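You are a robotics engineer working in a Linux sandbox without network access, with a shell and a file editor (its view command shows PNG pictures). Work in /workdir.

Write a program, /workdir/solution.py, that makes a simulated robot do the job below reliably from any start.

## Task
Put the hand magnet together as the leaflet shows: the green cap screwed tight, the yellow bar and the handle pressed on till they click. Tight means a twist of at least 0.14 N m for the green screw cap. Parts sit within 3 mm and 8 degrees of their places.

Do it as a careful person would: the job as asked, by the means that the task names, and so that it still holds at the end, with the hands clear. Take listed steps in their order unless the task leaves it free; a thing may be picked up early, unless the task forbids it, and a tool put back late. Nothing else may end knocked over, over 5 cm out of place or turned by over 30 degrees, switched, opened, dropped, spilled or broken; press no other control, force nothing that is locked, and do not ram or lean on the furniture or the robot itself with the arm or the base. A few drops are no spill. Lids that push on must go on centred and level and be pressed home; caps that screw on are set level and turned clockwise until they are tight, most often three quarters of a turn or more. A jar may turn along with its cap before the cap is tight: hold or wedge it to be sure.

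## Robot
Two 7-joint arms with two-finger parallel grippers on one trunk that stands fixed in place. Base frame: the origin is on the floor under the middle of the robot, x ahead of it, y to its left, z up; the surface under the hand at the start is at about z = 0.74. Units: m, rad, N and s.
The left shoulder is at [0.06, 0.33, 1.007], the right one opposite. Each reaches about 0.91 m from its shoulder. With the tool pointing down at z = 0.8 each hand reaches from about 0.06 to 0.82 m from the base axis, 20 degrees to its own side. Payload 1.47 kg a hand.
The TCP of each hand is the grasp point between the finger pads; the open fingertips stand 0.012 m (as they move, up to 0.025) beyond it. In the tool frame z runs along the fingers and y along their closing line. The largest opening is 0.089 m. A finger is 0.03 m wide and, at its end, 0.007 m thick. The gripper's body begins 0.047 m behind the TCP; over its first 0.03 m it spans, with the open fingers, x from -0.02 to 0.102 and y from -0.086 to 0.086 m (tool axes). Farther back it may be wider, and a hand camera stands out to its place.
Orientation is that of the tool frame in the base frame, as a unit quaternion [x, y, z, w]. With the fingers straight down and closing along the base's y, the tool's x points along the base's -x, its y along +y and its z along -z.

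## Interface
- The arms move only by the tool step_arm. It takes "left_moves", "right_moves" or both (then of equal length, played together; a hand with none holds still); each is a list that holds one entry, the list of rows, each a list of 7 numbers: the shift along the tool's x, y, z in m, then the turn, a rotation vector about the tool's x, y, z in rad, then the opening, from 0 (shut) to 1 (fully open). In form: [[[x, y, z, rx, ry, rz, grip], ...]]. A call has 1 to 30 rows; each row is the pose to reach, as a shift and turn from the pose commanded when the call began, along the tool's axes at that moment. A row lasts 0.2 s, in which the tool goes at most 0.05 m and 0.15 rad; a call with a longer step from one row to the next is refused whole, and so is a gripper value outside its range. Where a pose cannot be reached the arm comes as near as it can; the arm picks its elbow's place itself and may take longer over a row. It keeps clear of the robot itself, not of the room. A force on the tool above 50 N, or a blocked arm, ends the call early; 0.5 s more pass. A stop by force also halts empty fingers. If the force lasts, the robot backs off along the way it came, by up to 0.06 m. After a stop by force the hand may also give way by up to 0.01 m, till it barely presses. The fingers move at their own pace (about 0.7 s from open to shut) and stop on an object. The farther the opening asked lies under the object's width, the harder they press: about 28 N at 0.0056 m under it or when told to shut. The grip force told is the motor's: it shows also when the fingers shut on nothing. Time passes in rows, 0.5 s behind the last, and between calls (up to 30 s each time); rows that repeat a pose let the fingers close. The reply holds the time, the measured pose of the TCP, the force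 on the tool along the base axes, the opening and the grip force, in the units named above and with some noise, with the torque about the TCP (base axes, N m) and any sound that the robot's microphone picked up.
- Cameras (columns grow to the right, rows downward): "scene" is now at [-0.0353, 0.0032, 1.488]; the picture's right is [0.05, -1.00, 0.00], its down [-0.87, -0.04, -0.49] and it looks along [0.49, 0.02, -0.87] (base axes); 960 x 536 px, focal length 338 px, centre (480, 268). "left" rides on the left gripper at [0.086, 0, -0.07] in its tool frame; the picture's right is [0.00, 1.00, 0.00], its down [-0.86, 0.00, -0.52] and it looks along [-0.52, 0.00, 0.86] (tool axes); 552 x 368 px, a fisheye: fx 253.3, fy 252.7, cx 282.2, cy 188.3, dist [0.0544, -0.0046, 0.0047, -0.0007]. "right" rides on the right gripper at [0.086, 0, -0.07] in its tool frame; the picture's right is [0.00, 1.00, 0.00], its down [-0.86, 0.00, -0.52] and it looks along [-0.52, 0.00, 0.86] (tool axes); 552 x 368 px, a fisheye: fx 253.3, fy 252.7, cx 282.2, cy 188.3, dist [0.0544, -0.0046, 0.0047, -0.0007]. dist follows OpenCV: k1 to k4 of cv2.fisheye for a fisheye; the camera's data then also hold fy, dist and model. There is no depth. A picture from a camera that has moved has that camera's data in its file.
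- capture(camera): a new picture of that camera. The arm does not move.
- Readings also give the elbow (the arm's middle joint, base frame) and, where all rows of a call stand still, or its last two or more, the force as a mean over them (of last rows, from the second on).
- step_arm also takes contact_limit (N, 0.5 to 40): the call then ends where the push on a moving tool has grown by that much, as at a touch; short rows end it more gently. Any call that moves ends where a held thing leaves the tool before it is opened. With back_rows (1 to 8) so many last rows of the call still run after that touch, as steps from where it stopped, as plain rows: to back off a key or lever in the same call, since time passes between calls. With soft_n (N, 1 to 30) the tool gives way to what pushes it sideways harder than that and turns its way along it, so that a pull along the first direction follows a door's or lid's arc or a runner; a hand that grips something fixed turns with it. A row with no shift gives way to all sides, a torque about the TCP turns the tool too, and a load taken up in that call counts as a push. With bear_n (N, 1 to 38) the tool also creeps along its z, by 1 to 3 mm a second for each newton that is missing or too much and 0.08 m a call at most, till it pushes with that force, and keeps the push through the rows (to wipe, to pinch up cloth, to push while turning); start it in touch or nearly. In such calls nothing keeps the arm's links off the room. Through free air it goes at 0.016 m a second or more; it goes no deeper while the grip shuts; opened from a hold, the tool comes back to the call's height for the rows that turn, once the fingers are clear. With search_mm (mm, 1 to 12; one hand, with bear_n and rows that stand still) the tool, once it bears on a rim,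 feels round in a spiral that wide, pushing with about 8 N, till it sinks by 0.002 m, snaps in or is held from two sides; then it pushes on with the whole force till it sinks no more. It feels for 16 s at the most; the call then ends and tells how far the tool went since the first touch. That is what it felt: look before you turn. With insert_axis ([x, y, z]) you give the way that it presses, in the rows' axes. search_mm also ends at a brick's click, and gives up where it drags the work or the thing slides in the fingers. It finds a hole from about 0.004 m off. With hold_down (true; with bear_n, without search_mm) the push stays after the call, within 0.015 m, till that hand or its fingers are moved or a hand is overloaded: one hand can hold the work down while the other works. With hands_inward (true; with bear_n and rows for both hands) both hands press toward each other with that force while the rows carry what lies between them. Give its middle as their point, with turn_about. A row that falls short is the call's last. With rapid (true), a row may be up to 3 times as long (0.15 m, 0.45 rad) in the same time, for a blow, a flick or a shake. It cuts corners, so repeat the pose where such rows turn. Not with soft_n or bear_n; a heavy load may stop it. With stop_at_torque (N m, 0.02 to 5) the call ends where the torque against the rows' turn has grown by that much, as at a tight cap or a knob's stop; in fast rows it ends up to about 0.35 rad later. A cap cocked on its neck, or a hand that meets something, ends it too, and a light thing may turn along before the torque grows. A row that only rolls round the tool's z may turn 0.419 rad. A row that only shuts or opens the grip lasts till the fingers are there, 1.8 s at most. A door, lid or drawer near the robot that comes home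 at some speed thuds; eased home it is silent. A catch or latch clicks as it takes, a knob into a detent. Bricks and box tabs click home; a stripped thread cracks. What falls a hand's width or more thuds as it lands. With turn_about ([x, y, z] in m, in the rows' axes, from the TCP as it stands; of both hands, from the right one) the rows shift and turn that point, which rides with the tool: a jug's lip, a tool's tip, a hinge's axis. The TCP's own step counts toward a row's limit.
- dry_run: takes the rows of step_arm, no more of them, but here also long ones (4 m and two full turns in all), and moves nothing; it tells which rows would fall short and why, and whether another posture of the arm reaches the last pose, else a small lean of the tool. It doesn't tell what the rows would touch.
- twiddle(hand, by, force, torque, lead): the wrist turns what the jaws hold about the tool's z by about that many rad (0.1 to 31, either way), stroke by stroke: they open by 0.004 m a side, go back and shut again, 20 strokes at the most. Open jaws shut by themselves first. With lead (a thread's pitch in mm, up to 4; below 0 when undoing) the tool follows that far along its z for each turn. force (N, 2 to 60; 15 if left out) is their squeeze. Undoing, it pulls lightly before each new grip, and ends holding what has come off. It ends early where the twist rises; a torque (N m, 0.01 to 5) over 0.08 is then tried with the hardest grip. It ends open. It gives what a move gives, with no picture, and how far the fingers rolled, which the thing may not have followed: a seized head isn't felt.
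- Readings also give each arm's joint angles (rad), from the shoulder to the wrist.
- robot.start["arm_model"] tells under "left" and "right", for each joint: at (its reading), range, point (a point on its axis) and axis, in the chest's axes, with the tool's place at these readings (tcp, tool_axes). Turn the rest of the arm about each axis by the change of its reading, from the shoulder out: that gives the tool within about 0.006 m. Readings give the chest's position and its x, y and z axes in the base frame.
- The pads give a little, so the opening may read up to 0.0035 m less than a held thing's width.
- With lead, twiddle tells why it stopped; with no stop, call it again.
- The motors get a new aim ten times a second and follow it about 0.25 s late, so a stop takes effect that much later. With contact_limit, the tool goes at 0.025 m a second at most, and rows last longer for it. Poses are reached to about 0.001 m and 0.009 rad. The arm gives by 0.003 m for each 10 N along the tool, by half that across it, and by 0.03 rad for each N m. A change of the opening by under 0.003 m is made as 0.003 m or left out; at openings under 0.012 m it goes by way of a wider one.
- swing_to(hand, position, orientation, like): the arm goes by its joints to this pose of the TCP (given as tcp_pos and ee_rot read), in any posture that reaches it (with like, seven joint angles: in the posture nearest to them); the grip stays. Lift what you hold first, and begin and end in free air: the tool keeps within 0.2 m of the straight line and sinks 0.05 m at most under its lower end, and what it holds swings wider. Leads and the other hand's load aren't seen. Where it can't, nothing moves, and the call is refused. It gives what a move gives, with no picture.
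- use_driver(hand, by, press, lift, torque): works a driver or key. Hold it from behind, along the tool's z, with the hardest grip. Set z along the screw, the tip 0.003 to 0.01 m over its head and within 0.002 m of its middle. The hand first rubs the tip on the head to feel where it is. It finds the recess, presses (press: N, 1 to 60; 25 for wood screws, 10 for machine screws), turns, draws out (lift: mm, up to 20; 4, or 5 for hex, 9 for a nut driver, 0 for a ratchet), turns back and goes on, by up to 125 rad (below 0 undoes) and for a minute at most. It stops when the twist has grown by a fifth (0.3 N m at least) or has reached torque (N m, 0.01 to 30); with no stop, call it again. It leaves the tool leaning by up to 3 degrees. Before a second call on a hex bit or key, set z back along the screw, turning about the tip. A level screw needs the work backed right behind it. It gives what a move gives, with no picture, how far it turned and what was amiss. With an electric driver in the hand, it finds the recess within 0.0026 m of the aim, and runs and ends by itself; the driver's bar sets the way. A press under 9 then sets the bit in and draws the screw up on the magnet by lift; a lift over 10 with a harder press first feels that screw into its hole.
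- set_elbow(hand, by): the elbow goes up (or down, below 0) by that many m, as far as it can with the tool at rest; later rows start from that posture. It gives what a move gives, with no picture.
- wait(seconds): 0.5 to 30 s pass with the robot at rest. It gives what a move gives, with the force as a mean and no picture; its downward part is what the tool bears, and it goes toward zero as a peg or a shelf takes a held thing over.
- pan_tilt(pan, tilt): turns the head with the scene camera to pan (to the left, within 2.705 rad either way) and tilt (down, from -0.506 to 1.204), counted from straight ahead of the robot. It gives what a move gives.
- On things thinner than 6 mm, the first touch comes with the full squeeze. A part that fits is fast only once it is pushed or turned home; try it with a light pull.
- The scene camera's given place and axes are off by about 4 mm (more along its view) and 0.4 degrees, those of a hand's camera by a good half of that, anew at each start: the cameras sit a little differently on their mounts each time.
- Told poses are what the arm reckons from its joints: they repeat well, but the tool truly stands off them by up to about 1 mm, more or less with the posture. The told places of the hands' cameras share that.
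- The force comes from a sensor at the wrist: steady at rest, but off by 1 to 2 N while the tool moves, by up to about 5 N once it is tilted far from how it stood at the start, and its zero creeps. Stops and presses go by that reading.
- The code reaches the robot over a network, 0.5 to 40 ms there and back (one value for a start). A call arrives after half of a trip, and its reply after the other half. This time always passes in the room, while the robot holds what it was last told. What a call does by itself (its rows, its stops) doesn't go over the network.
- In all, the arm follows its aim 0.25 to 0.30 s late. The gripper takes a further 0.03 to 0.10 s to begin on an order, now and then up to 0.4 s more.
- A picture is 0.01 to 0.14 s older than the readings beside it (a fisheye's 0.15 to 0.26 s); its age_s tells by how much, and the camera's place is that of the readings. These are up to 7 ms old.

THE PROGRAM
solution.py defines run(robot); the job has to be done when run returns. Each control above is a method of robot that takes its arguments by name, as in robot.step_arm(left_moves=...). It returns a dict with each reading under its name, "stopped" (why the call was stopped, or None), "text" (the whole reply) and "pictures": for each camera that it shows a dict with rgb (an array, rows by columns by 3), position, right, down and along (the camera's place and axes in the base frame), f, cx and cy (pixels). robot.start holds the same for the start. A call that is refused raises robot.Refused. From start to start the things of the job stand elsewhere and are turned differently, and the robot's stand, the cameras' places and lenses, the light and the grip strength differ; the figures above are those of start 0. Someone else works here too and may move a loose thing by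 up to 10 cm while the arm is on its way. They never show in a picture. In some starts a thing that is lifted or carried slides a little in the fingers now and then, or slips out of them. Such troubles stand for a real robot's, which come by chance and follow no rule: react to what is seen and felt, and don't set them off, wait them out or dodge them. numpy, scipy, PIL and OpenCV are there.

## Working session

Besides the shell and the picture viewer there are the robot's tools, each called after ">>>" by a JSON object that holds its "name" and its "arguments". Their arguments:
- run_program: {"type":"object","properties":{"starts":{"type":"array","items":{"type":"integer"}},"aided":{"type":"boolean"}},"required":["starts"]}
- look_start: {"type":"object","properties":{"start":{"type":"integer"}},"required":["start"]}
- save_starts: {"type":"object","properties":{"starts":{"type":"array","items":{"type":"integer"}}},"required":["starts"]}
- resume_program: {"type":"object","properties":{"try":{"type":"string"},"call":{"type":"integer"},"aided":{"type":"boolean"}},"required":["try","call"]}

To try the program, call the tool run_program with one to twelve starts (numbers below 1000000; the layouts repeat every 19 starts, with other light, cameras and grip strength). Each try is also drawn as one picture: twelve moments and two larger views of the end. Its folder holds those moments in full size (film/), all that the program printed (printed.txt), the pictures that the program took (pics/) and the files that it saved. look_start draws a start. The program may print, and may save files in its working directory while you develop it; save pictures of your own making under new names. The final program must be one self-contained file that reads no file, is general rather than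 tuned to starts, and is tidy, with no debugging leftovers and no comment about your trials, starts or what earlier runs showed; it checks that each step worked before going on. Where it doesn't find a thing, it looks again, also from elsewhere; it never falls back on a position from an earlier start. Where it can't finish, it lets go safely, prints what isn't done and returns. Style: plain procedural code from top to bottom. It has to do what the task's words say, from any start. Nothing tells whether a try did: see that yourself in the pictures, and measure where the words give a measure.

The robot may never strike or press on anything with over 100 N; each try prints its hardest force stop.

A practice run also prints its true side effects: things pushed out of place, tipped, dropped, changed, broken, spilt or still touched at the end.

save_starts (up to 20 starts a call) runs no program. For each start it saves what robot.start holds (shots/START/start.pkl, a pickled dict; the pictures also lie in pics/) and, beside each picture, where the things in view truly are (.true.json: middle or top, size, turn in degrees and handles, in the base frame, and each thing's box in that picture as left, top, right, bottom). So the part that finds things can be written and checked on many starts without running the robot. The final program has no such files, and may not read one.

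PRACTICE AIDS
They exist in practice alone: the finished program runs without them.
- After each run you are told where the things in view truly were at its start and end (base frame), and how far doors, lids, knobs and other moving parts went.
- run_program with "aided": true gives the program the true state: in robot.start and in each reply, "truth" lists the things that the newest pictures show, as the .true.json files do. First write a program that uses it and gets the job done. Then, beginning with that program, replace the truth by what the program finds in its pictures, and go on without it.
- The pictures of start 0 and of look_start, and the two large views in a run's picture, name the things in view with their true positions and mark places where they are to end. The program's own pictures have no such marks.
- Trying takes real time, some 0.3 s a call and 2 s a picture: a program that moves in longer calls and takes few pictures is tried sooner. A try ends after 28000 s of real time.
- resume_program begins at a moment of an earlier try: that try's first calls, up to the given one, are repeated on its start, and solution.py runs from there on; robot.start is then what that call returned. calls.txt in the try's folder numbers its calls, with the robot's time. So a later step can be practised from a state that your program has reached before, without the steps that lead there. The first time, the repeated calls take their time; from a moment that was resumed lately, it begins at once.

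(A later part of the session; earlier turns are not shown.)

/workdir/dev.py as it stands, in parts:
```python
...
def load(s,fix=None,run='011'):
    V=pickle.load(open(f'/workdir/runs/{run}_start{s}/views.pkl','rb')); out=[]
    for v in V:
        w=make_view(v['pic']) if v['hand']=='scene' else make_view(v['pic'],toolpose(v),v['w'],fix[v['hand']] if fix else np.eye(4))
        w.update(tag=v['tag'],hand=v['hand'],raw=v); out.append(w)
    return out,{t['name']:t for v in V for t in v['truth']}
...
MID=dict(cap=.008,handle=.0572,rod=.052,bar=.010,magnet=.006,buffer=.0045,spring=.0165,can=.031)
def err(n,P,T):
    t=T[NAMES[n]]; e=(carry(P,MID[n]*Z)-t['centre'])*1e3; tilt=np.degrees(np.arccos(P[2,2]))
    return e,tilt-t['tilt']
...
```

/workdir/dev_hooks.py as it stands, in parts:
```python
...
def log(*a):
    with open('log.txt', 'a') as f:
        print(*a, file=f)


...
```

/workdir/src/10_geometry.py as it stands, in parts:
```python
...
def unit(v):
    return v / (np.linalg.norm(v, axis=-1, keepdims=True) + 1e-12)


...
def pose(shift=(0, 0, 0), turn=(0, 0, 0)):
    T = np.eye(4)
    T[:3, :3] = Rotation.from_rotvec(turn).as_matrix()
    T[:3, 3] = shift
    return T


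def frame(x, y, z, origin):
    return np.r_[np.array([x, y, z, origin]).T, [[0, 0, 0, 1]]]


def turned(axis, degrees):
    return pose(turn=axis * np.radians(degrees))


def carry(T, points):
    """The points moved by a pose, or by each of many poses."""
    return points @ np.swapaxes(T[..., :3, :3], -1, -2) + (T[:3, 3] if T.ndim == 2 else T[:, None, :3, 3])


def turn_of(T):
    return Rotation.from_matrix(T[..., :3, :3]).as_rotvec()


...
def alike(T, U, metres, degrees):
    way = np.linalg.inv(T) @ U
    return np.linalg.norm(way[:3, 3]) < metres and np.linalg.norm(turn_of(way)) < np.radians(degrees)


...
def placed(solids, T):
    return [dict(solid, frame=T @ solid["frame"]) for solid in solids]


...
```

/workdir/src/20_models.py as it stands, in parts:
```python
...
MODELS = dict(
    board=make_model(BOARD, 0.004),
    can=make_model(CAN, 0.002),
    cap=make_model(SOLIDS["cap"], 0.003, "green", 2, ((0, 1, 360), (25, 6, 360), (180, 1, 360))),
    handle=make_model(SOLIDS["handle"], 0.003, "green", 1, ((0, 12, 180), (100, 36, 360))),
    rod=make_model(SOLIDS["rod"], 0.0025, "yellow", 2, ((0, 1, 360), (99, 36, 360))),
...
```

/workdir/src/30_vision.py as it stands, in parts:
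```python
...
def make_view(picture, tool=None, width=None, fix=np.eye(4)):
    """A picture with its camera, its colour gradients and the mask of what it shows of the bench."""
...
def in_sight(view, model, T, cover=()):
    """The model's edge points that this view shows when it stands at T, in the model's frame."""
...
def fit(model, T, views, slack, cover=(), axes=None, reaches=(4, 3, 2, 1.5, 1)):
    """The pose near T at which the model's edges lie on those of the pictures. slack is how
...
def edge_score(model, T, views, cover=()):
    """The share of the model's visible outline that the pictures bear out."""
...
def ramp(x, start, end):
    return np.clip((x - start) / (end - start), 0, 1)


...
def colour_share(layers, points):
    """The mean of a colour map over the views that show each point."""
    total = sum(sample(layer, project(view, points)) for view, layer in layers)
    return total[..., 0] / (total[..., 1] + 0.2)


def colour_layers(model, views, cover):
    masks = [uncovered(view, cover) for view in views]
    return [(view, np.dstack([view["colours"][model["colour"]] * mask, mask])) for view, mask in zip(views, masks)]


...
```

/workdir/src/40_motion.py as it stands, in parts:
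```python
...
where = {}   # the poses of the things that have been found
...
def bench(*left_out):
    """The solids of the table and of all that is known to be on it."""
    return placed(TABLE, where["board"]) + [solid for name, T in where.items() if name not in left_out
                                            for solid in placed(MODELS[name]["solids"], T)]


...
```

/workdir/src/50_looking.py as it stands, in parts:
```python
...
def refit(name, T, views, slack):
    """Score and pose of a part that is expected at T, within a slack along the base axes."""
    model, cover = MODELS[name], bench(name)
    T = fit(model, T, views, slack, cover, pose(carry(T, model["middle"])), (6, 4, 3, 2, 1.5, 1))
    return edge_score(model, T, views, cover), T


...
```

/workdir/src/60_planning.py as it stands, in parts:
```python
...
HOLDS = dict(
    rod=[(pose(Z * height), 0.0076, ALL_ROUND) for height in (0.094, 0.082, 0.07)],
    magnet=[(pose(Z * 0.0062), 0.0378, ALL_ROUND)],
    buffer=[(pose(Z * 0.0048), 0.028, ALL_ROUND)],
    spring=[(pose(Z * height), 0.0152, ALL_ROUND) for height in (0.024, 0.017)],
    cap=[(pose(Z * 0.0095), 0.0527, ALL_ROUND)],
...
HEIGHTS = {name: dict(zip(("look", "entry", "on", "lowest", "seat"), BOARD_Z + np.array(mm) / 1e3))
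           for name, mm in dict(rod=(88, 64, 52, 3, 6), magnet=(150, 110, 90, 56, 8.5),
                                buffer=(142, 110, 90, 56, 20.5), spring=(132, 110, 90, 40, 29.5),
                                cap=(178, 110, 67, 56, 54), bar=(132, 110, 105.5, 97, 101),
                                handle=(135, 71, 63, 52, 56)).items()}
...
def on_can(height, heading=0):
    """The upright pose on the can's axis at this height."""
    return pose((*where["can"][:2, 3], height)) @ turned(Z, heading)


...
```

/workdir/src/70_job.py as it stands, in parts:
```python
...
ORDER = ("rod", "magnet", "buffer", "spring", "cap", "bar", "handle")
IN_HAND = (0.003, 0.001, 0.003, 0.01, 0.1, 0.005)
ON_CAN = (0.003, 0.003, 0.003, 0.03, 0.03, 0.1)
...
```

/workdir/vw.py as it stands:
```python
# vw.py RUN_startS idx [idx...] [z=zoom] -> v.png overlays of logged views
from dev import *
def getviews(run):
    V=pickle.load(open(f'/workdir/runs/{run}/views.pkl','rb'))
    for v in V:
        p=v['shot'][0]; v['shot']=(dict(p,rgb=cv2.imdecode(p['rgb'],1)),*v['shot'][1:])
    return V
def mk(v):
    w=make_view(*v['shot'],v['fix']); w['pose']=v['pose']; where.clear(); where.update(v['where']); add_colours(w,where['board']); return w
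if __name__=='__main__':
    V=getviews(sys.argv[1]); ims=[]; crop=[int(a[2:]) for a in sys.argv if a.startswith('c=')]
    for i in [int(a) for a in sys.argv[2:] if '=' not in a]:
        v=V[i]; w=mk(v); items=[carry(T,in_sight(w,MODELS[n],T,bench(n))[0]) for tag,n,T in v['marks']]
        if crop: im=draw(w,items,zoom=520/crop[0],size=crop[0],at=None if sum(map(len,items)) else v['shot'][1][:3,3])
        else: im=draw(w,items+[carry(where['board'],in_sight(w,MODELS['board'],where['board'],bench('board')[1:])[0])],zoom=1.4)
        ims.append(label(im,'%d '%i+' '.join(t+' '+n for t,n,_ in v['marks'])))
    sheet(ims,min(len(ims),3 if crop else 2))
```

View /workdir/v.png

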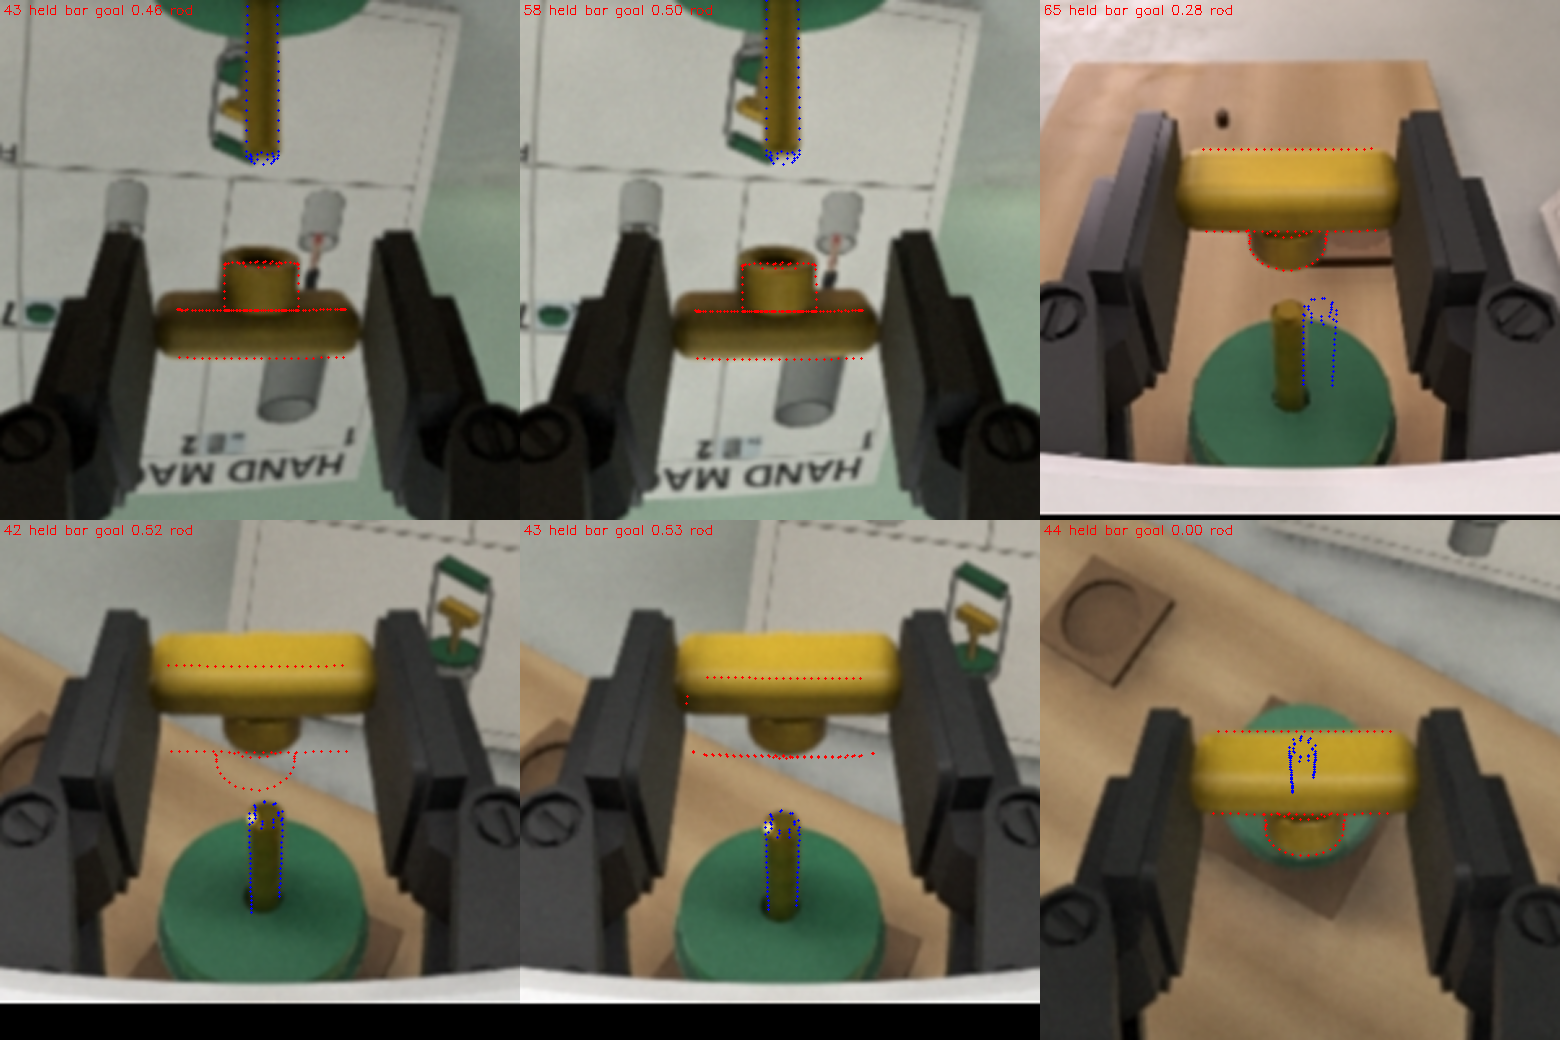

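```bash
cd /workdir
for s in 24 26 29 30 32 33 34 35 36 37; do grep -A1 "^in hand" runs/018_start$s/log.txt | grep -v "^--" | paste - - | python3 -c "
import sys,re
last=None;n=0
for l in sys.stdin:
    nm=l.split()[2]
    n=n+1 if nm==last else 0; last=nm
    l=re.sub(r'\s+',' ',l)
    m=re.match(r'in hand (\w+) \[(.*?)\] (\[.*?\])(\[.*?\]) (\[.*?\])(\[.*?\]) held.*?tilt (\S+).*(ERR \[.*?\]) true tilt (\S+)',l)
    a,b=map(float,m.group(2).split())
    if n<3 and (b>a+.15 or b<.45) and not ($s==30 and nm=='bar'): print($s,m.group(1),a,b,'slid',m.group(5),m.group(6),m.group(8),'tilt',m.group(7),m.group(9))
"; done; for s in 32 34 36; do echo "-- $s"; grep -B4 -A1 "left the tool" runs/018_start$s/log.txt | grep "#" | cut -c1-170; grep -A60 "left the tool" runs/018_start$s/log.txt | grep -m1 "^search"; done; grep -B1 -A12 "PLAN cap left" runs/018_start24/log.txt | head -24 | grep -v "view" | cut -c1-170
```

```text
24 magnet 0.54 0.44 slid [-1. 0.7 3.3] [ 0. -22.2 0. ] ERR [0.9 0.6 0.3] tilt 0.5 1
24 spring 0.46 0.43 slid [-5.8 2. 7. ] [ 0. -1.8 0.1] ERR [ 1.9 -3.7 -5.4] tilt 0.7 0
24 cap 0.27 0.7 slid [-1.8 0.9 1.2] [ -0. -11. 0.] ERR [-0.2 1.2 -0.2] tilt 11.3 11
24 cap 0.24 0.61 slid [-1.9 0.8 1.3] [ 0. -12.2 -0. ] ERR [-0.5 2. -0.4] tilt 1.3 1
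26 spring 0.44 0.68 slid [-1.6 0.7 1.3] [-0. -3.6 0. ] ERR [ 1.6 -0. -1.2] tilt 1.0 0
29 cap 0.51 0.68 slid [-1. 1.3 0.7] [ 0.1 -0.7 0. ] ERR [ 1.4 0.2 -0.4] tilt 0.4 0
30 rod 0.45 0.64 slid [ 2.4 -0.6 -4.4] [ 0. -4.6 -0. ] ERR [-4. -2.9 -0.3] tilt 0.5 3
33 buffer 0.34 0.51 slid [-0.7 1.4 0.4] [ 0. -0.7 0. ] ERR [-0.3 -0.3 -0.7] tilt 0.8 0
33 bar 0.58 0.77 slid [1.3 1.4 1.7] [ 0.1 -1.6 -0.1] ERR [-0.3 -0.3 -0.8] tilt 1.6 0
34 magnet 0.59 0.4 slid [-0.7 0.1 4.1] [ -0. -21.4 -0.1] ERR [1.3 1.3 0.3] tilt 0.3 0
34 handle 0.26 0.46 slid [ 1.8 1. -2.1] [ 2.4 -1.9 0. ] ERR [-0.6 0.2 0.6] tilt 2.4 3
34 handle 0.26 0.45 slid [ 2.5 0.4 -1.9] [ 2.3 -1.9 -0.1] ERR [-1.2 0.5 0.2] tilt 0.2 0
34 handle 0.25 0.45 slid [ 2. 0.7 -1.7] [ 2.2 -1.9 -0.1] ERR [-0.3 0.6 0.7] tilt 0.2 0
36 spring 0.44 0.68 slid [-4.9 -0.3 4.8] [-0. 2.4 -0. ] ERR [ 0.2 -0.1 -0.1] tilt 1.2 1
36 handle 0.25 0.53 slid [ 0.1 -0.2 1.7] [ 3.8 1.7 -0.1] ERR [-0.2 1.1 -0.8] tilt 3.9 4
36 handle 0.19 0.56 slid [ 0.1 -0.8 1.6] [ 3.8 2.1 -0.2] ERR [-0.7 0.4 -0.9] tilt 0.1 0
37 magnet 0.35 0.43 slid [-1.4 1.5 4.6] [ 0. -22.8 0.1] ERR [-0.9 0.5 -5.4] tilt 22.8 0
37 magnet 0.39 0.72 slid [-0.3 1.8 0.9] [ 0.1 -1.3 0. ] ERR [-0.7 -0.4 -1.8] tilt 21.4 23
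37 magnet 0.38 0.43 slid [-1.7 1.3 4.7] [ 0. -22.8 0. ] ERR [ 0.8 0.7 -0.6] tilt 1.2 1
37 spring 0.4 0.6 slid [-1.8 1. 0.6] [-0.3 3.6 0.1] ERR [1. 0.8 0.6] tilt 0.1 0
37 cap 0.36 0.63 slid [-0.9 1.9 2.2] [-0.1 -0.6 0. ] ERR [ 0.1 -0.8 0.1] tilt 0.8 0
37 bar 0.16 0.7 slid [3.2 1.9 0.5] [ 0.2 -2. -0.1] ERR [-1.4 1.5 0.2] tilt 2.0 0
-- 32
    #72 141s step_arm left  [460.3 280.4 774.2] F [-0.2, 0.2, 0.2] T [-0.04, -0.02, -0.01] w 0.0541 0.1   
    #73 143s step_arm left  [460.3 280.5 774.2] F [-0.4, 0.3, 0.4] T [-0.06, -0.04, -0.01] w 0.038 27.9   
    #74 144s step_arm left  [459.5 280.2 879.6] F [-0.2, 0.2, -0.2] T [-0.03, -0.03, -0.01] w 0.0 20.3  stopped in row 4 (left hand): the held thing left the tool; the co
search 0.79 magnet [458.4 281.  754.1] tilt 0.0 yaw 32.2 ERR [-0.6  0.  -0.9] true tilt 0 yaw 89.0
-- 34
    #51 105s step_arm left  [586.8 151.4 855.7] F [-0.1, 0.0, 0.2] T [0.0, -0.02, 0.01] w 0.024 0.2   
    #52 107s step_arm left  [586.9 151.5 855.7] F [-0.1, 0.1, 0.3] T [-0.02, -0.04, 0.01] w 0.008 28.2   
    #53 108s step_arm left  [586.4 151.1 955.6] F [0.1, 0.2, 0.0] T [-0.02, 0.03, 0.0] w 0.0 22.3  stopped in row 4 (left hand): the held thing left the tool; the command
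search 0.62 rod [519.1 107.4 761.7] tilt 98.8 yaw -20.6 ERR [2.1 0.4 0.7] true tilt 99 yaw 129.0
-- 36
    #251 432s step_arm left  [ 449.  -118.3  776. ] F [0.4, -0.5, 0.0] T [0.09, 0.07, 0.0] w 0.0328 0.0   
    #252 433s step_arm left  [ 448.9 -118.2  776. ] F [0.3, -0.3, -0.3] T [0.08, 0.05, 0.01] w 0.0179 28.4   
    #253 435s step_arm left  [ 449.4 -118.2  934.9] F [0.2, -0.2, -1.2] T [0.06, 0.04, 0.0] w 0.0179 27.7   
    #254 436s swing_to left  [396.3 -70.4 912.1] F [2.0, 1.2, -1.8] T [-0.07, 0.27, 0.03] w 0.0 22.9 thud stopped (left hand): the held thing left the tool; the commanded
search 0.67 handle [421.8 -61.4 769.4] tilt 102.8 yaw -177.7 ERR [-1.2  1.6  0.4] true tilt 103 yaw -178.0
===== cap after call 152 real 420s
PLAN cap left merit 21.5 pick lean 8 place lean 15 cam up -0.26 heading 270 open 0.069 depth 9.7 aside 0.0 hold 0.009 low 0.805 [ 0.84 -0.05  0.11  2.58 -0.19  0.69  0.57
    #153 269s step_arm left  [438.3  30.7 921.7] F [0.7, -0.1, 0.7] T [0.02, 0.11, 0.01] w 0.0689 0.2   
    #154 271s swing_to left  [280.8  51.2 913.4] F [0.9, 0.0, 0.5] T [0.0, 0.14, 0.02] w 0.0689 0.0   [ 0.8 -0.3  0.1  2.5 -0.1  1.   0.5]
    #155 273s step_arm left  [281.3  51.3 813.6] F [0.6, 0.1, 0.7] T [-0.03, 0.09, 0.02] w 0.0689 0.0   
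neighbour bar 0.62
there 0.73 cap [285.7  59.9 756. ] tilt 16.2 yaw -91.4 ERR [-0.3  0.9 -0. ] true tilt 17 yaw 15.0
    #158 278s step_arm left {'contact_limit': 4} [283.8  57.8 768.9] F [0.6, 0.2, 0.6] T [-0.04, 0.08, 0.02] w 0.0689 0.0   
neighbour bar 0.61
there 0.60 cap [285.4  59.9 756.4] tilt 16.2 yaw -91.4 ERR [-0.6  0.9  0.4] true tilt 17 yaw 15.0
    #161 280s step_arm left  [283.7  57.8 769. ] F [0.4, 0.1, 0.4] T [-0.03, 0.06, 0.02] w 0.0689 0.1   
    #162 281s step_arm left  [283.4  57.6 768.2] F [0.6, 0.2, 0.9] T [-0.04, 0.09, 0.02] w 0.0588 27.6   
--
search 0.76 cap [285.4  59.4 757.2] tilt 15.6 yaw -90.7 ERR [0.4 0.4 1.2] true tilt 16 yaw 15.0
PLAN cap left merit 21.6 pick lean 1 place lean 15 cam up -0.26 heading 240 open 0.069 depth 7.8 aside -0.0 hold 0.009 low 0.805 [ 0.79 -0.12  0.09  2.66  0.01  0.59  0.8
    #179 308s step_arm left  [285.1  58.9 928.4] F [0.6, 0.0, 0.5] T [0.0, 0.08, 0.0] w 0.0689 0.0   
    #180 310s swing_to left  [284.8  59.7 917.8] F [0.6, 0.1, 0.4] T [-0.03, 0.09, 0.01] w 0.0689 0.1   [ 0.8 -0.3  0.1  2.5  0.   0.9 -0.8]
    #181 313s swing_to left  [282.8  60.5 907. ] F [0.5, -0.1, 0.3] T [0.01, 0.07, 0.01] w 0.0689 0.1   [ 0.8 -0.3  0.1  2.6  0.   0.9  0.8]
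    #182 314s step_arm left  [283.5  60.1 818.3] F [0.8, 0.1, 0.7] T [-0.02, 0.11, 0.01] w 0.0689 0.1   
neighbour bar 0.65
there 0.75 cap [285.4  59.3 756.4] tilt 15.6 yaw -90.7 ERR [0.4 0.3 0.4] true tilt 16 yaw 15.0
```

```bash
cd /workdir && cat > cases.py <<'EOF'
# collects the first in-hand look of every carry, with the truth from the log
from vw import *
import re
def cases(runs):
    out=[]
    for run in runs:
      for d in sorted(glob.glob(f'/workdir/runs/{run}_start*')):
        if not os.path.exists(d+'/views.pkl'): continue
        V=pickle.load(open(d+'/views.pkl','rb')); fresh=False; L=open(d+'/log.txt').read().split('\n')
        for k,l in enumerate(L):
            if l.startswith('PLAN'): fresh=True
            if l.startswith('  view'): i=int(l.split()[1])
            if l.startswith('held') and fresh and 'ERR' in l:
                fresh=False; v=V[i]; name=l.split()[1]
                c,e=[np.array(x.split(),float)/1e3 for x in re.findall(r'\[(.*?)\]',l)]
                g=[np.array(x.split(),float)/1e3 for x in re.findall(r'\[(.*?)\]',L[k+1])]
                out.append(dict(tag=d.split('/')[-1]+':%d'%i,v=v,name=name,truth=c-e,tilt=float(l.split('true tilt')[1].split()[0]),goal_truth=g[0]-g[1],held=v['marks'][0][2]))
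    return out
def prep(c):
    v=dict(c['v']); p=v['shot'][0]; v['shot']=(dict(p,rgb=cv2.imdecode(p['rgb'],1)),*v['shot'][1:])
    w=mk(v); U=v['pose']@np.linalg.inv(make_view(*v['shot'],v['fix'])['pose'])@v['shot'][1]
    T=U@v['load'][0]['frame']@np.linalg.inv(MODELS[c['name']]['solids'][0]['frame'])
    return w,U,T
if __name__=='__main__':
    C=cases(sys.argv[1:]); pickle.dump(C,open('cases.pkl','wb')); print(len(C))
EOF
export OMP_NUM_THREADS=1; python cases.py 016 018
cat > t20.py <<'EOF'
from cases import *
C=pickle.load(open('cases.pkl','rb'))
import collections
res=collections.defaultdict(list)
for c in C:
    w,U,T=prep(c); name=c['name']; model=MODELS[name]; pt=HOLDS[name][0][0][:3,3]; cover=bench()
    axes=pose(carry(T,pt),turn_of(U))
    los=unit(axes[:3,3]-w['pose'][:3,3]); ay=U[:3,1]; ax=unit(np.cross(ay,los)); sight=frame(ax,ay,np.cross(ax,ay),axes[:3,3])
    fits=dict(kept=fit(model,T,[w],np.array(IN_HAND)/8,cover,axes,(2,1.5,1)),
      keptY=fit(model,T,[w],(.0004,.002,.0004,.002,.012,.001),cover,axes,(3,2,1.5,1)),
      sight=fit(model,T,[w],(.002,.002,.0002,.002,.012,.001),cover,sight,(3,2,1.5,1)),
      slid=fit(model,T,[w],IN_HAND,cover,axes,(8,6,4,3,2,1.5,1)),
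      near=fit(model,T,[w],IN_HAND,cover,axes,(4,3,2,1.5,1)))
    goal=dict(rod="can",handle="cap").get(name,"rod"); off=(carry(where[goal],MID[goal]*Z)-c['goal_truth'])*(X+Y)
    cv=bench(goal)+placed(model['solids'],c['held'])
    for gk,sl in (('g3',.003),('g.4',.0004)):
        G=fit(MODELS[goal],where[goal],[w],(sl,sl,1e-6,1e-6,1e-6,1e-6),cv); ge=(carry(G,MID[goal]*Z)-c['goal_truth'])*(X+Y)
        for k,F in fits.items():
            e=(carry(F,MID[name]*Z)-c['truth']-ge)[:2]*1e3
            res[name,k,gk].append((np.linalg.norm(e),edge_score(model,F,[w],cover),abs(np.degrees(np.arccos(min(1,F[2,2])))-c['tilt'])))
for name in ORDER:
    for k in fits:
        a=np.array(res[name,k,'g3']); b=np.array(res[name,k,'g.4'])
        print('%-7s%-6s n=%d  err(g3) med %.1f p90 %.1f | err(g.4) med %.1f p90 %.1f max %.1f | score med %.2f p10 %.2f | tilt med %.1f p90 %.1f'%(name,k,len(a),np.median(a[:,0]),np.percentile(a[:,0],90),np.median(b[:,0]),np.percentile(b[:,0],90),b[:,0].max(),np.median(a[:,1]),np.percentile(a[:,1],10),np.median(a[:,2]),np.percentile(a[:,2],90)))
EOF
time python t20.py
```

```text
145
rod    kept   n=21  err(g3) med 0.5 p90 1.3 | err(g.4) med 0.5 p90 1.4 max 3.5 | score med 0.71 p10 0.53 | tilt med 0.3 p90 0.9
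rod    keptY  n=21  err(g3) med 0.6 p90 1.3 | err(g.4) med 0.5 p90 1.4 max 3.5 | score med 0.72 p10 0.57 | tilt med 0.3 p90 0.9
rod    sight  n=21  err(g3) med 0.6 p90 1.8 | err(g.4) med 0.6 p90 1.8 max 3.7 | score med 0.72 p10 0.59 | tilt med 0.3 p90 0.5
rod    slid   n=21  err(g3) med 0.7 p90 3.6 | err(g.4) med 0.8 p90 3.6 max 4.8 | score med 0.72 p10 0.61 | tilt med 0.5 p90 2.9
rod    near   n=21  err(g3) med 0.8 p90 4.0 | err(g.4) med 0.8 p90 4.0 max 4.8 | score med 0.72 p10 0.61 | tilt med 0.5 p90 3.1
magnet kept   n=21  err(g3) med 0.9 p90 1.4 | err(g.4) med 1.0 p90 1.3 max 1.6 | score med 0.59 p10 0.47 | tilt med 0.5 p90 0.6
magnet keptY  n=21  err(g3) med 0.8 p90 1.4 | err(g.4) med 0.9 p90 1.4 max 1.6 | score med 0.64 p10 0.59 | tilt med 0.4 p90 0.6
magnet sight  n=21  err(g3) med 0.8 p90 1.3 | err(g.4) med 0.9 p90 1.3 max 1.7 | score med 0.64 p10 0.58 | tilt med 0.4 p90 0.6
magnet slid   n=21  err(g3) med 0.9 p90 1.4 | err(g.4) med 0.7 p90 1.3 max 2.2 | score med 0.64 p10 0.42 | tilt med 1.6 p90 21.9
magnet near   n=21  err(g3) med 0.9 p90 1.4 | err(g.4) med 0.8 p90 1.3 max 2.2 | score med 0.65 p10 0.60 | tilt med 1.1 p90 1.8
buffer kept   n=21  err(g3) med 0.8 p90 1.3 | err(g.4) med 1.0 p90 1.5 max 2.8 | score med 0.48 p10 0.40 | tilt med 0.3 p90 0.6
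buffer keptY  n=21  err(g3) med 0.8 p90 1.6 | err(g.4) med 0.8 p90 1.7 max 2.4 | score med 0.50 p10 0.44 | tilt med 0.4 p90 0.6
buffer sight  n=21  err(g3) med 0.8 p90 1.6 | err(g.4) med 0.8 p90 1.7 max 2.3 | score med 0.50 p10 0.45 | tilt med 0.4 p90 0.6
buffer slid   n=21  err(g3) med 1.1 p90 2.0 | err(g.4) med 0.9 p90 1.9 max 2.4 | score med 0.51 p10 0.46 | tilt med 1.0 p90 2.4
buffer near   n=21  err(g3) med 1.1 p90 2.0 | err(g.4) med 0.9 p90 1.9 max 2.4 | score med 0.51 p10 0.46 | tilt med 1.2 p90 2.4
spring kept   n=21  err(g3) med 1.2 p90 1.8 | err(g.4) med 1.2 p90 2.4 max 4.6 | score med 0.45 p10 0.40 | tilt med 0.7 p90 1.7
spring keptY  n=21  err(g3) med 1.1 p90 1.9 | err(g.4) med 1.1 p90 2.1 max 4.5 | score med 0.48 p10 0.40 | tilt med 0.7 p90 1.4
spring sight  n=21  err(g3) med 1.2 p90 1.9 | err(g.4) med 1.3 p90 2.0 max 4.4 | score med 0.49 p10 0.40 | tilt med 0.6 p90 1.2
spring slid   n=21  err(g3) med 2.7 p90 4.6 | err(g.4) med 2.5 p90 4.8 max 10.1 | score med 0.58 p10 0.48 | tilt med 1.9 p90 4.6
spring near   n=21  err(g3) med 1.8 p90 4.5 | err(g.4) med 1.9 p90 4.9 max 8.7 | score med 0.59 p10 0.48 | tilt med 1.9 p90 3.6
cap    kept   n=21  err(g3) med 1.1 p90 2.8 | err(g.4) med 1.0 p90 2.6 max 3.3 | score med 0.63 p10 0.44 | tilt med 0.5 p90 1.1
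cap    keptY  n=21  err(g3) med 1.0 p90 1.9 | err(g.4) med 0.9 p90 1.9 max 3.0 | score med 0.64 p10 0.57 | tilt med 0.4 p90 0.9
cap    sight  n=21  err(g3) med 1.2 p90 2.2 | err(g.4) med 1.1 p90 2.0 max 3.4 | score med 0.64 p10 0.56 | tilt med 0.4 p90 1.1
cap    slid   n=21  err(g3) med 0.8 p90 1.2 | err(g.4) med 0.7 p90 1.3 max 1.9 | score med 0.68 p10 0.62 | tilt med 0.8 p90 1.5
cap    near   n=21  err(g3) med 0.8 p90 1.2 | err(g.4) med 0.7 p90 1.3 max 2.0 | score med 0.68 p10 0.62 | tilt med 0.8 p90 1.5
bar    kept   n=22  err(g3) med 1.1 p90 5.9 | err(g.4) med 1.1 p90 5.1 max 7.4 | score med 0.67 p10 0.45 | tilt med 0.4 p90 1.4
bar    keptY  n=22  err(g3) med 0.9 p90 5.7 | err(g.4) med 0.9 p90 4.8 max 7.3 | score med 0.71 p10 0.51 | tilt med 0.4 p90 1.4
bar    sight  n=22  err(g3) med 1.0 p90 6.0 | err(g.4) med 0.8 p90 5.2 max 7.2 | score med 0.71 p10 0.52 | tilt med 0.4 p90 1.2
bar    slid   n=22  err(g3) med 0.9 p90 6.4 | err(g.4) med 1.0 p90 6.8 max 10.5 | score med 0.74 p10 0.67 | tilt med 1.4 p90 2.6
bar    near   n=22  err(g3) med 0.8 p90 6.4 | err(g.4) med 1.0 p90 6.9 max 7.8 | score med 0.74 p10 0.66 | tilt med 1.4 p90 2.6
handle kept   n=18  err(g3) med 1.0 p90 1.9 | err(g.4) med 0.9 p90 2.4 max 3.5 | score med 0.53 p10 0.35 | tilt med 0.3 p90 1.5
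handle keptY  n=18  err(g3) med 0.9 p90 1.9 | err(g.4) med 0.8 p90 2.3 max 3.3 | score med 0.54 p10 0.43 | tilt med 0.3 p90 1.4
handle sight  n=18  err(g3) med 0.8 p90 1.9 | err(g.4) med 0.7 p90 2.5 max 3.4 | score med 0.54 p10 0.43 | tilt med 0.3 p90 1.5
handle slid   n=18  err(g3) med 1.0 p90 1.5 | err(g.4) med 1.0 p90 1.9 max 3.0 | score med 0.55 p10 0.53 | tilt med 0.3 p90 0.6
handle near   n=18  err(g3) med 0.9 p90 1.8 | err(g.4) med 0.9 p90 2.1 max 3.0 | score med 0.55 p10 0.50 | tilt med 0.4 p90 0.6
real	0m19.865s
user	0m19.440s
sys	0m0.420s
```

```bash
cd /workdir && cat > t21.py <<'EOF'
from cases import *
C=pickle.load(open('cases.pkl','rb'))
import collections
HELD=(0.0004, 0.002, 0.0004, 0.002, 0.012, 0.001)
def est(name,w,U,T,distrust,mode):
    model=MODELS[name]; cover=bench(); axes=pose(carry(T,HOLDS[name][0][0][:3,3]),turn_of(U)); own=np.linalg.inv(axes)@T
    kept=fit(model,T,[w],HELD,cover,axes,(3,2,1.5,1))
    def worth(F):
        dev=np.linalg.norm(carry(F,model['skin'])-carry(kept,model['skin']),axis=1).mean()
        s=edge_score(model,F,[w],cover)
        if 'tint' in mode: s*=0.5+0.5*ramp(colour_share(layers,carry(F,model['core'])[None]).mean(),0,model['tint'])
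        return s-distrust*(0.04*(dev>0)+0.16*ramp(dev,0,.012))
    layers=colour_layers(model,[w],[])
    best=(worth(kept),kept)
    turn=X if name=='handle' else Y
    starts=[(0,0,0)]+list(itertools.product((0,-.005,.005),(0,.005,.01),(0,-1,1)))[1:]
    if 'more' in mode: starts=[(0,0,0)]+list(itertools.product((0,-.005,.005),(0,.005,.01,-.004),(0,-1,1,-2,2)))[1:]
    for n,(x,z,t) in enumerate(starts):
        if n and best[0]>0.5: break
        m=axes@pose((x,0,z),turn*t*min(.3,.012/model['extent']))
        F=fit(model,m@own,[w],IN_HAND,cover,m,(4,3,2,1.5,1))
        best=max(best,(worth(F),F),key=first)
    return best,n
rng=np.random.default_rng(1)
for mode in sys.argv[1:]:
  res=collections.defaultdict(list); t0=time.time()
  for c in C[::2]:
    w,U,T=prep(c); name=c['name']; model=MODELS[name]
    (s0,F0),n0=est(name,w,U,T,2.5 if name=='spring' else 1,mode)
    e0=np.linalg.norm((carry(F0,MID[name]*Z)-c['truth'])[:2])*1e3
    axes=pose(carry(T,HOLDS[name][0][0][:3,3]),turn_of(U))
    slide=pose((rng.uniform(-5,5),0,rng.uniform(-2,9)),(0,0,0)); slide[:3,3]/=1e3
    slide=slide@turned(X if name=='handle' else Y,rng.uniform(-1,1)*(8 if name=='handle' else 20))
    T1=axes@np.linalg.inv(slide)@np.linalg.inv(axes)@T
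    (s1,F1),n1=est(name,w,U,T1,1,mode)
    res[name].append((e0,s0,n0,np.linalg.norm((F1-F0)[:2,3])*1e3,s1,n1))
  print(mode,'%.0fs'%(time.time()-t0))
  for name in ORDER:
    a=np.array(res[name]); print('%-7s plain err max %.1f min score %.2f searched %d/%d | slid foot err'%(name,a[:,0].max(),a[:,1].min(),(a[:,2]>1).sum(),len(a)),np.round(a[:,3],0).astype(int),np.round(a[:,4]*100).astype(int))
EOF
export OMP_NUM_THREADS=1; (python t21.py plain more > o1.txt &  python t21.py tint moretint > o2.txt; wait); cat o1.txt o2.txt
```

```text
plain 21s
rod     plain err max 1.7 min score 0.63 searched 0/10 | slid foot err [1 2 0 4 1 0 2 2 0 1] [52 54 44 57 50 54 69 53 58 55]
magnet  plain err max 2.4 min score 0.58 searched 0/11 | slid foot err [1 1 1 1 0 0 0 1 0 2 1] [51 47 52 51 53 58 55 63 57 44 62]
buffer  plain err max 2.0 min score 0.45 searched 5/10 | slid foot err [0 3 3 1 1 2 2 4 1 5] [45 36 46 39 43 46 41 39 41 39]
spring  plain err max 2.3 min score 0.41 searched 6/11 | slid foot err [2 1 2 0 3 2 3 5 0 1 1] [53 52 49 49 46 54 39 44 52 51 54]
cap     plain err max 2.0 min score 0.55 searched 0/10 | slid foot err [0 1 1 2 0 0 1 0 1 1] [59 51 54 51 59 57 62 60 50 51]
bar     plain err max 2.7 min score 0.49 searched 2/11 | slid foot err [ 0  1  0  2  1  1  0  0  0  1 17] [60 57 68 62 54 52 63 56 60 63 51]
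handle  plain err max 2.1 min score 0.50 searched 1/10 | slid foot err [1 1 1 0 0 0 0 0 0 0] [39 50 55 46 48 42 47 41 52 45]
more 46s
rod     plain err max 1.7 min score 0.63 searched 0/10 | slid foot err [1 0 0 1 1 0 1 2 1 1] [52 54 44 44 68 54 71 70 74 72]
magnet  plain err max 2.4 min score 0.58 searched 0/11 | slid foot err [1 1 1 0 1 1 3 4 0 1 0] [54 47 50 49 58 53 58 68 58 49 55]
buffer  plain err max 2.0 min score 0.45 searched 5/10 | slid foot err [2 1 0 1 1 0 2 1 1 2] [46 43 41 37 45 47 42 43 46 48]
spring  plain err max 2.3 min score 0.41 searched 6/11 | slid foot err [21  1  3  1  1  4  1 15  0 16  4] [48 49 56 57 45 57 43 58 48 56 52]
cap     plain err max 2.0 min score 0.55 searched 0/10 | slid foot err [0 0 1 1 1 0 0 0 1 1] [59 53 57 46 57 51 53 59 50 46]
bar     plain err max 2.7 min score 0.50 searched 2/11 | slid foot err [19  1  0 12  0 12  1  0  0  1  2] [52 65 61 51 57 46 61 59 55 62 62]
handle  plain err max 2.1 min score 0.50 searched 1/10 | slid foot err [1 1 1 0 1 0 0 0 1 0] [41 36 52 39 42 41 45 41 43 44]
tint 25s
rod     plain err max 1.7 min score 0.63 searched 0/10 | slid foot err [1 2 0 4 1 0 2 2 0 1] [52 54 44 57 50 54 69 53 58 55]
magnet  plain err max 2.4 min score 0.58 searched 0/11 | slid foot err [1 1 1 1 0 0 0 1 0 2 1] [51 47 52 51 53 58 55 63 57 43 62]
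buffer  plain err max 2.0 min score 0.28 searched 10/10 | slid foot err [2 2 3 4 1 2 2 5 1 5] [22 17 43 17 30 23 25 22 22 20]
spring  plain err max 2.3 min score 0.39 searched 7/11 | slid foot err [2 1 2 0 3 2 3 5 0 1 1] [53 41 49 48 46 54 39 44 46 51 54]
cap     plain err max 2.0 min score 0.54 searched 0/10 | slid foot err [0 1 1 2 0 0 1 0 1 1] [58 51 54 51 59 57 62 59 50 51]
bar     plain err max 2.7 min score 0.49 searched 2/11 | slid foot err [0 1 0 2 1 1 0 0 0 1 2] [60 57 68 62 54 52 63 56 60 63 40]
handle  plain err max 2.1 min score 0.41 searched 3/10 | slid foot err [1 1 1 0 0 0 0 0 0 0] [33 44 54 46 44 41 47 31 50 45]
moretint 53s
rod     plain err max 1.7 min score 0.63 searched 0/10 | slid foot err [1 0 0 1 1 0 1 2 1 1] [52 54 44 44 68 54 71 70 74 72]
magnet  plain err max 2.4 min score 0.58 searched 0/11 | slid foot err [1 1 1 0 1 1 3 4 0 1 0] [53 47 50 49 58 53 58 68 58 49 55]
buffer  plain err max 2.0 min score 0.28 searched 10/10 | slid foot err [2 1 0 3 1 1 1 1 1 2] [22 24 38 17 35 26 27 24 21 29]
spring  plain err max 2.3 min score 0.39 searched 7/11 | slid foot err [21  6  3  1  1  4  3 15  0 16  4] [48 44 56 56 45 57 42 58 42 56 52]
cap     plain err max 2.0 min score 0.54 searched 0/10 | slid foot err [0 0 1 1 1 0 0 0 1 1] [58 53 57 46 56 51 53 59 50 46]
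bar     plain err max 2.7 min score 0.50 searched 2/11 | slid foot err [19  1  0 12  0 12  1  0  0  1  2] [52 65 61 51 57 46 61 59 55 62 50]
handle  plain err max 2.1 min score 0.41 searched 3/10 | slid foot err [1 1 1 0 0 0 1 0 1 0] [35 30 49 39 37 40 44 31 41 44]
```

```bash
cd /workdir && python - <<'EOF'
s=open('t21.py').read()
s=s.replace("        if n and best[0]>0.5: break\n","")
s=s.replace("        if 'tint' in mode","        if 'count' in mode: s*=min(1,len(in_sight(w,model,F,cover)[0])/n0)**.5\n        if 'tint' in mode")
s=s.replace("    def worth(F):","    n0=len(in_sight(w,model,kept,cover)[0])+1\n    def worth(F):")
s=s.replace("for c in C[::2]:","for c in C:").replace("rng=np.random.default_rng(1)\nfor mode in sys.argv[1:]:\n","for mode in sys.argv[1:]:\n  rng=np.random.default_rng(1)\n")
s=s.replace("res[name].append((e0,s0,n0,","res[name].append((e0,s0,np.linalg.norm((F0-T)[:3,3])>.004,")
s=s.replace("searched %d/%d","moved %d/%d").replace("(a[:,2]>1).sum()","a[:,2].sum()").replace(",np.round(a[:,4]*100).astype(int))",",a[:,4].min().round(2))")
open('t21.py','w').write(s)
EOF
export OMP_NUM_THREADS=1; (python t21.py plain > o1.txt &  python t21.py count > o2.txt; wait); cat o1.txt o2.txt
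```

```text
plain 118s
rod     plain err max 3.6 min score 0.55 moved 1/21 | slid foot err [1 1 0 3 0 0 1 0 0 1 0 0 0 1 1 1 0 0 1 2 1] 0.42
magnet  plain err max 2.4 min score 0.58 moved 0/21 | slid foot err [0 1 1 1 0 2 1 1 1 1 1 1 1 1 2 0 1 4 1 0 1] 0.46
buffer  plain err max 2.4 min score 0.43 moved 0/21 | slid foot err [0 0 3 0 0 0 1 0 1 1 6 3 2 1 2 1 2 0 1 0 1] 0.29
spring  plain err max 4.1 min score 0.38 moved 0/21 | slid foot err [ 4  4  4 11  4  2  1  0  2 15  1  2  1  3  2  2  2  3 23  2  0] 0.35
cap     plain err max 2.5 min score 0.55 moved 0/21 | slid foot err [0 0 1 1 1 3 1 1 0 1 0 0 0 0 0 0 1 1 1 0 1] 0.45
bar     plain err max 2.9 min score 0.49 moved 2/22 | slid foot err [1 0 0 1 0 0 1 0 2 1 1 0 1 0 0 0 1 1 1 0 0 1] 0.44
handle  plain err max 2.7 min score 0.39 moved 1/18 | slid foot err [1 0 1 0 0 0 1 0 0 0 0 0 0 1 1 1 0 0] 0.36
count 127s
rod     plain err max 3.6 min score 0.55 moved 1/21 | slid foot err [1 1 0 3 0 0 1 0 0 1 0 0 0 1 1 1 0 0 1 2 1] 0.42
magnet  plain err max 2.4 min score 0.58 moved 0/21 | slid foot err [0 1 1 1 0 2 1 1 0 1 1 1 1 1 2 0 0 4 1 0 1] 0.46
buffer  plain err max 2.4 min score 0.43 moved 0/21 | slid foot err [0 0 3 0 0 0 1 0 1 1 2 3 2 1 2 1 2 0 1 0 1] 0.29
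spring  plain err max 4.1 min score 0.38 moved 0/21 | slid foot err [ 2  4  4  5  4  2  1  0  2 15  1  3  1  4  2  2  2  3 23  9  0] 0.35
cap     plain err max 2.5 min score 0.55 moved 0/21 | slid foot err [0 0 1 1 1 3 1 1 0 1 0 0 0 0 0 0 1 1 1 0 1] 0.43
bar     plain err max 2.9 min score 0.46 moved 1/22 | slid foot err [1 0 0 1 0 0 1 0 2 1 1 1 7 0 0 0 1 1 1 0 0 1] 0.44
handle  plain err max 2.7 min score 0.39 moved 1/18 | slid foot err [1 0 1 0 0 0 1 0 0 0 0 0 0 1 1 1 0 0] 0.36
```

```bash
cd /workdir && export OMP_NUM_THREADS=1; grep "^search\|^there" runs/016_start26/log.txt | grep bar | cut -c1-130; cat > t22.py <<'EOF'
# would `seated` wrongly see the next part in the look after the previous one?
from vw import *
import collections
R=collections.defaultdict(list)
for d in sorted(glob.glob('/workdir/runs/01[68]_start*')):
    V=pickle.load(open(d+'/views.pkl','rb'))
    for v in V:
        m=[x for x in v['marks'] if x[0].startswith('sitting')]
        if not m or m[0][1] in('handle',): continue
        n=m[0][1]; nx=ORDER[ORDER.index(n)+1]
        p=v['shot'][0]; v['shot']=(dict(p,rgb=cv2.imdecode(p['rgb'],1)),*v['shot'][1:]); w=mk(v)
        R[n,'pos'].append(float(m[0][0].split()[1]))
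        where[n]=on_can(HEIGHTS[n]['seat']) if n!='bar' else m[0][2]; where.pop(nx,None)
        seat=on_can(HEIGHTS[nx]['seat'],30); s,T=refit(nx,seat,[w],ON_CAN)
        R[nx,'neg'].append(s*alike(T,seat,.011,20))
for k in sorted(R): print(k,np.sort(np.round(np.array(R[k])*100).astype(int)))
EOF
python t22.py
```

```text
search 0.70 bar [ 315.1 -141.4  747.3] tilt 90.0 yaw -165.1 ERR [ 0.1  0.6 -0.7] true tilt 90 yaw -165.0
there 0.57 bar [ 313.7 -142.3  747.6] tilt 90.1 yaw -164.8 ERR [-1.3 -0.3 -0.4] true tilt 90 yaw -165.0
there 0.54 bar [ 313.5 -143.5  748. ] tilt 90.2 yaw -166.0 ERR [-1.5 -1.5  0. ] true tilt 90 yaw -165.0
search 0.58 bar [401.  179.7 756.8] tilt 90.0 yaw 103.8 ERR [ 0.  -1.3 -0.2] true tilt 90 yaw 104.0
there 0.65 bar [399.7 179.5 756.8] tilt 90.0 yaw 104.0 ERR [-1.3 -1.5 -0.2] true tilt 90 yaw 104.0
there 0.63 bar [400.3 179.7 757.4] tilt 90.1 yaw 104.3 ERR [-0.7 -1.3  0.4] true tilt 90 yaw 104.0
search 0.54 bar [426.1 175.4 759.6] tilt 180.0 yaw 98.1 ERR [-0.9 -1.6  0.6] true tilt 180 yaw 100.0
there 0.41 bar [426.  176.1 759.7] tilt 180.0 yaw 99.9 ERR [-1.  -0.9  0.7] true tilt 180 yaw 100.0
there 0.56 bar [426.3 176.2 760.3] tilt 179.9 yaw 100.3 ERR [-0.7 -0.8  1.3] true tilt 180 yaw 100.0
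search 0.62 bar [426.3 165.  758. ] tilt 8.4 yaw 95.2 ERR [  0.3 -10.   -1. ] true tilt 180 yaw 101.0
there 0.24 bar [429.2 158.1 757.9] tilt 8.4 yaw 100.9 ERR [  3.2 -16.9  -1.1] true tilt 180 yaw 101.0
search 0.60 bar [425.7 174.1 758.8] tilt 180.0 yaw 100.0 ERR [-0.3 -0.9 -0.2] true tilt 180 yaw 101.0
there 0.56 bar [424.8 174.2 759.1] tilt 180.0 yaw 100.9 ERR [-1.2 -0.8  0.1] true tilt 180 yaw 101.0
there 0.52 bar [425.2 174.3 759.9] tilt 179.9 yaw 100.8 ERR [-0.8 -0.7  0.9] true tilt 180 yaw 101.0
search 0.62 bar [425.9 164.6 757.9] tilt 8.3 yaw 95.3 ERR [-0.1 -9.4 -1.1] true tilt 180 yaw 99.0
there 0.13 bar [431.4 165.5 757.8] tilt 8.3 yaw 91.1 ERR [ -8.6 -66.5  -1.2] true tilt 180 yaw 102.0
search 0.59 bar [440.1 230.3 759.3] tilt 180.0 yaw 102.3 ERR [ 0.1 -1.7  0.3] true tilt 180 yaw 102.0
there 0.56 bar [439.8 231.2 759.1] tilt 179.9 yaw 102.0 ERR [-0.2 -0.8  0.1] true tilt 180 yaw 102.0
there 0.53 bar [439.9 230.8 760. ] tilt 179.9 yaw 102.1 ERR [-0.1 -1.2  1. ] true tilt 180 yaw 102.0
search 0.48 bar [445.6 223.5 759.6] tilt 63.2 yaw -70.7 ERR [ 5.6 -8.5  0.6] true tilt 180 yaw 105.0
there 0.23 bar [441.9 214.1 759.7] tilt 63.2 yaw -84.2 ERR [  1.9 -17.9   0.7] true tilt 180 yaw 105.0
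search 0.57 bar [439.5 230.6 759.2] tilt 180.0 yaw 106.5 ERR [-0.5 -1.4  0.2] true tilt 180 yaw 105.0
there 0.58 bar [439.  231.3 758.9] tilt 179.9 yaw 104.8 ERR [-1.  -0.7 -0.1] true tilt 180 yaw 105.0
there 0.54 bar [439.1 231.5 759.5] tilt 179.8 yaw 104.3 ERR [-0.9 -0.5  0.5] true tilt 180 yaw 105.0
search 0.50 bar [438.5 215.9 766. ] tilt 70.2 yaw 99.8 ERR [ -1.5 -16.1   7. ] true tilt 180 yaw 107.0
there 0.20 bar [444.2 214.4 765.8] tilt 70.2 yaw 120.1 ERR [  4.2 -17.6   6.8] true tilt 180 yaw 107.0
('bar', 'neg') [ 0  0  0  0  4  6  6  7 10 12 16 17 17 19 19 20 21 21 21 23 23]
('bar', 'pos') [25 51 56 56 57 57 58 61 61 61 61 61 61 64 65 67 68 69 70]
('buffer', 'neg') [ 0 10 12 12 13 13 13 14 14 15 15 15 15 16 16 19 20 22 22 22 25 26]
('buffer', 'pos') [34 36 36 37 37 38 39 39 39 40 40 42 42 43 44 44 45 47 48 48 48]
('cap', 'neg') [ 0  0  0  0  0  0  0  0  0  0  0  0  0 18 19 22 27 28 30 32 33]
('cap', 'pos') [63 65 65 65 67 67 68 68 69 69 69 70 70 71 71 72 72 73 74 74 76]
('handle', 'neg') [13 17 17 18 18 19 19 19 20 20 22 22 22 26 26 26 28 28 33]
('magnet', 'neg') [ 6  9 11 11 12 12 13 13 14 14 14 14 15 15 16 16 16 16 17 17 19 33]
('magnet', 'pos') [ 0  0 10 12 18 20 20 21 24 24 25 25 26 26 27 27 28 28 28 30 31 35]
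('rod', 'pos') [ 4 43 44 45 46 49 49 49 49 50 50 51 51 52 55 56 56 58 59 60 62 63]
('spring', 'neg') [ 0  0  0  0  0  0  0 13 16 18 23 26 28 29 30 31 31 33 34 35 35]
('spring', 'pos') [50 51 52 54 54 55 57 57 57 57 58 58 59 60 62 63 63 66 66 68 69]
```

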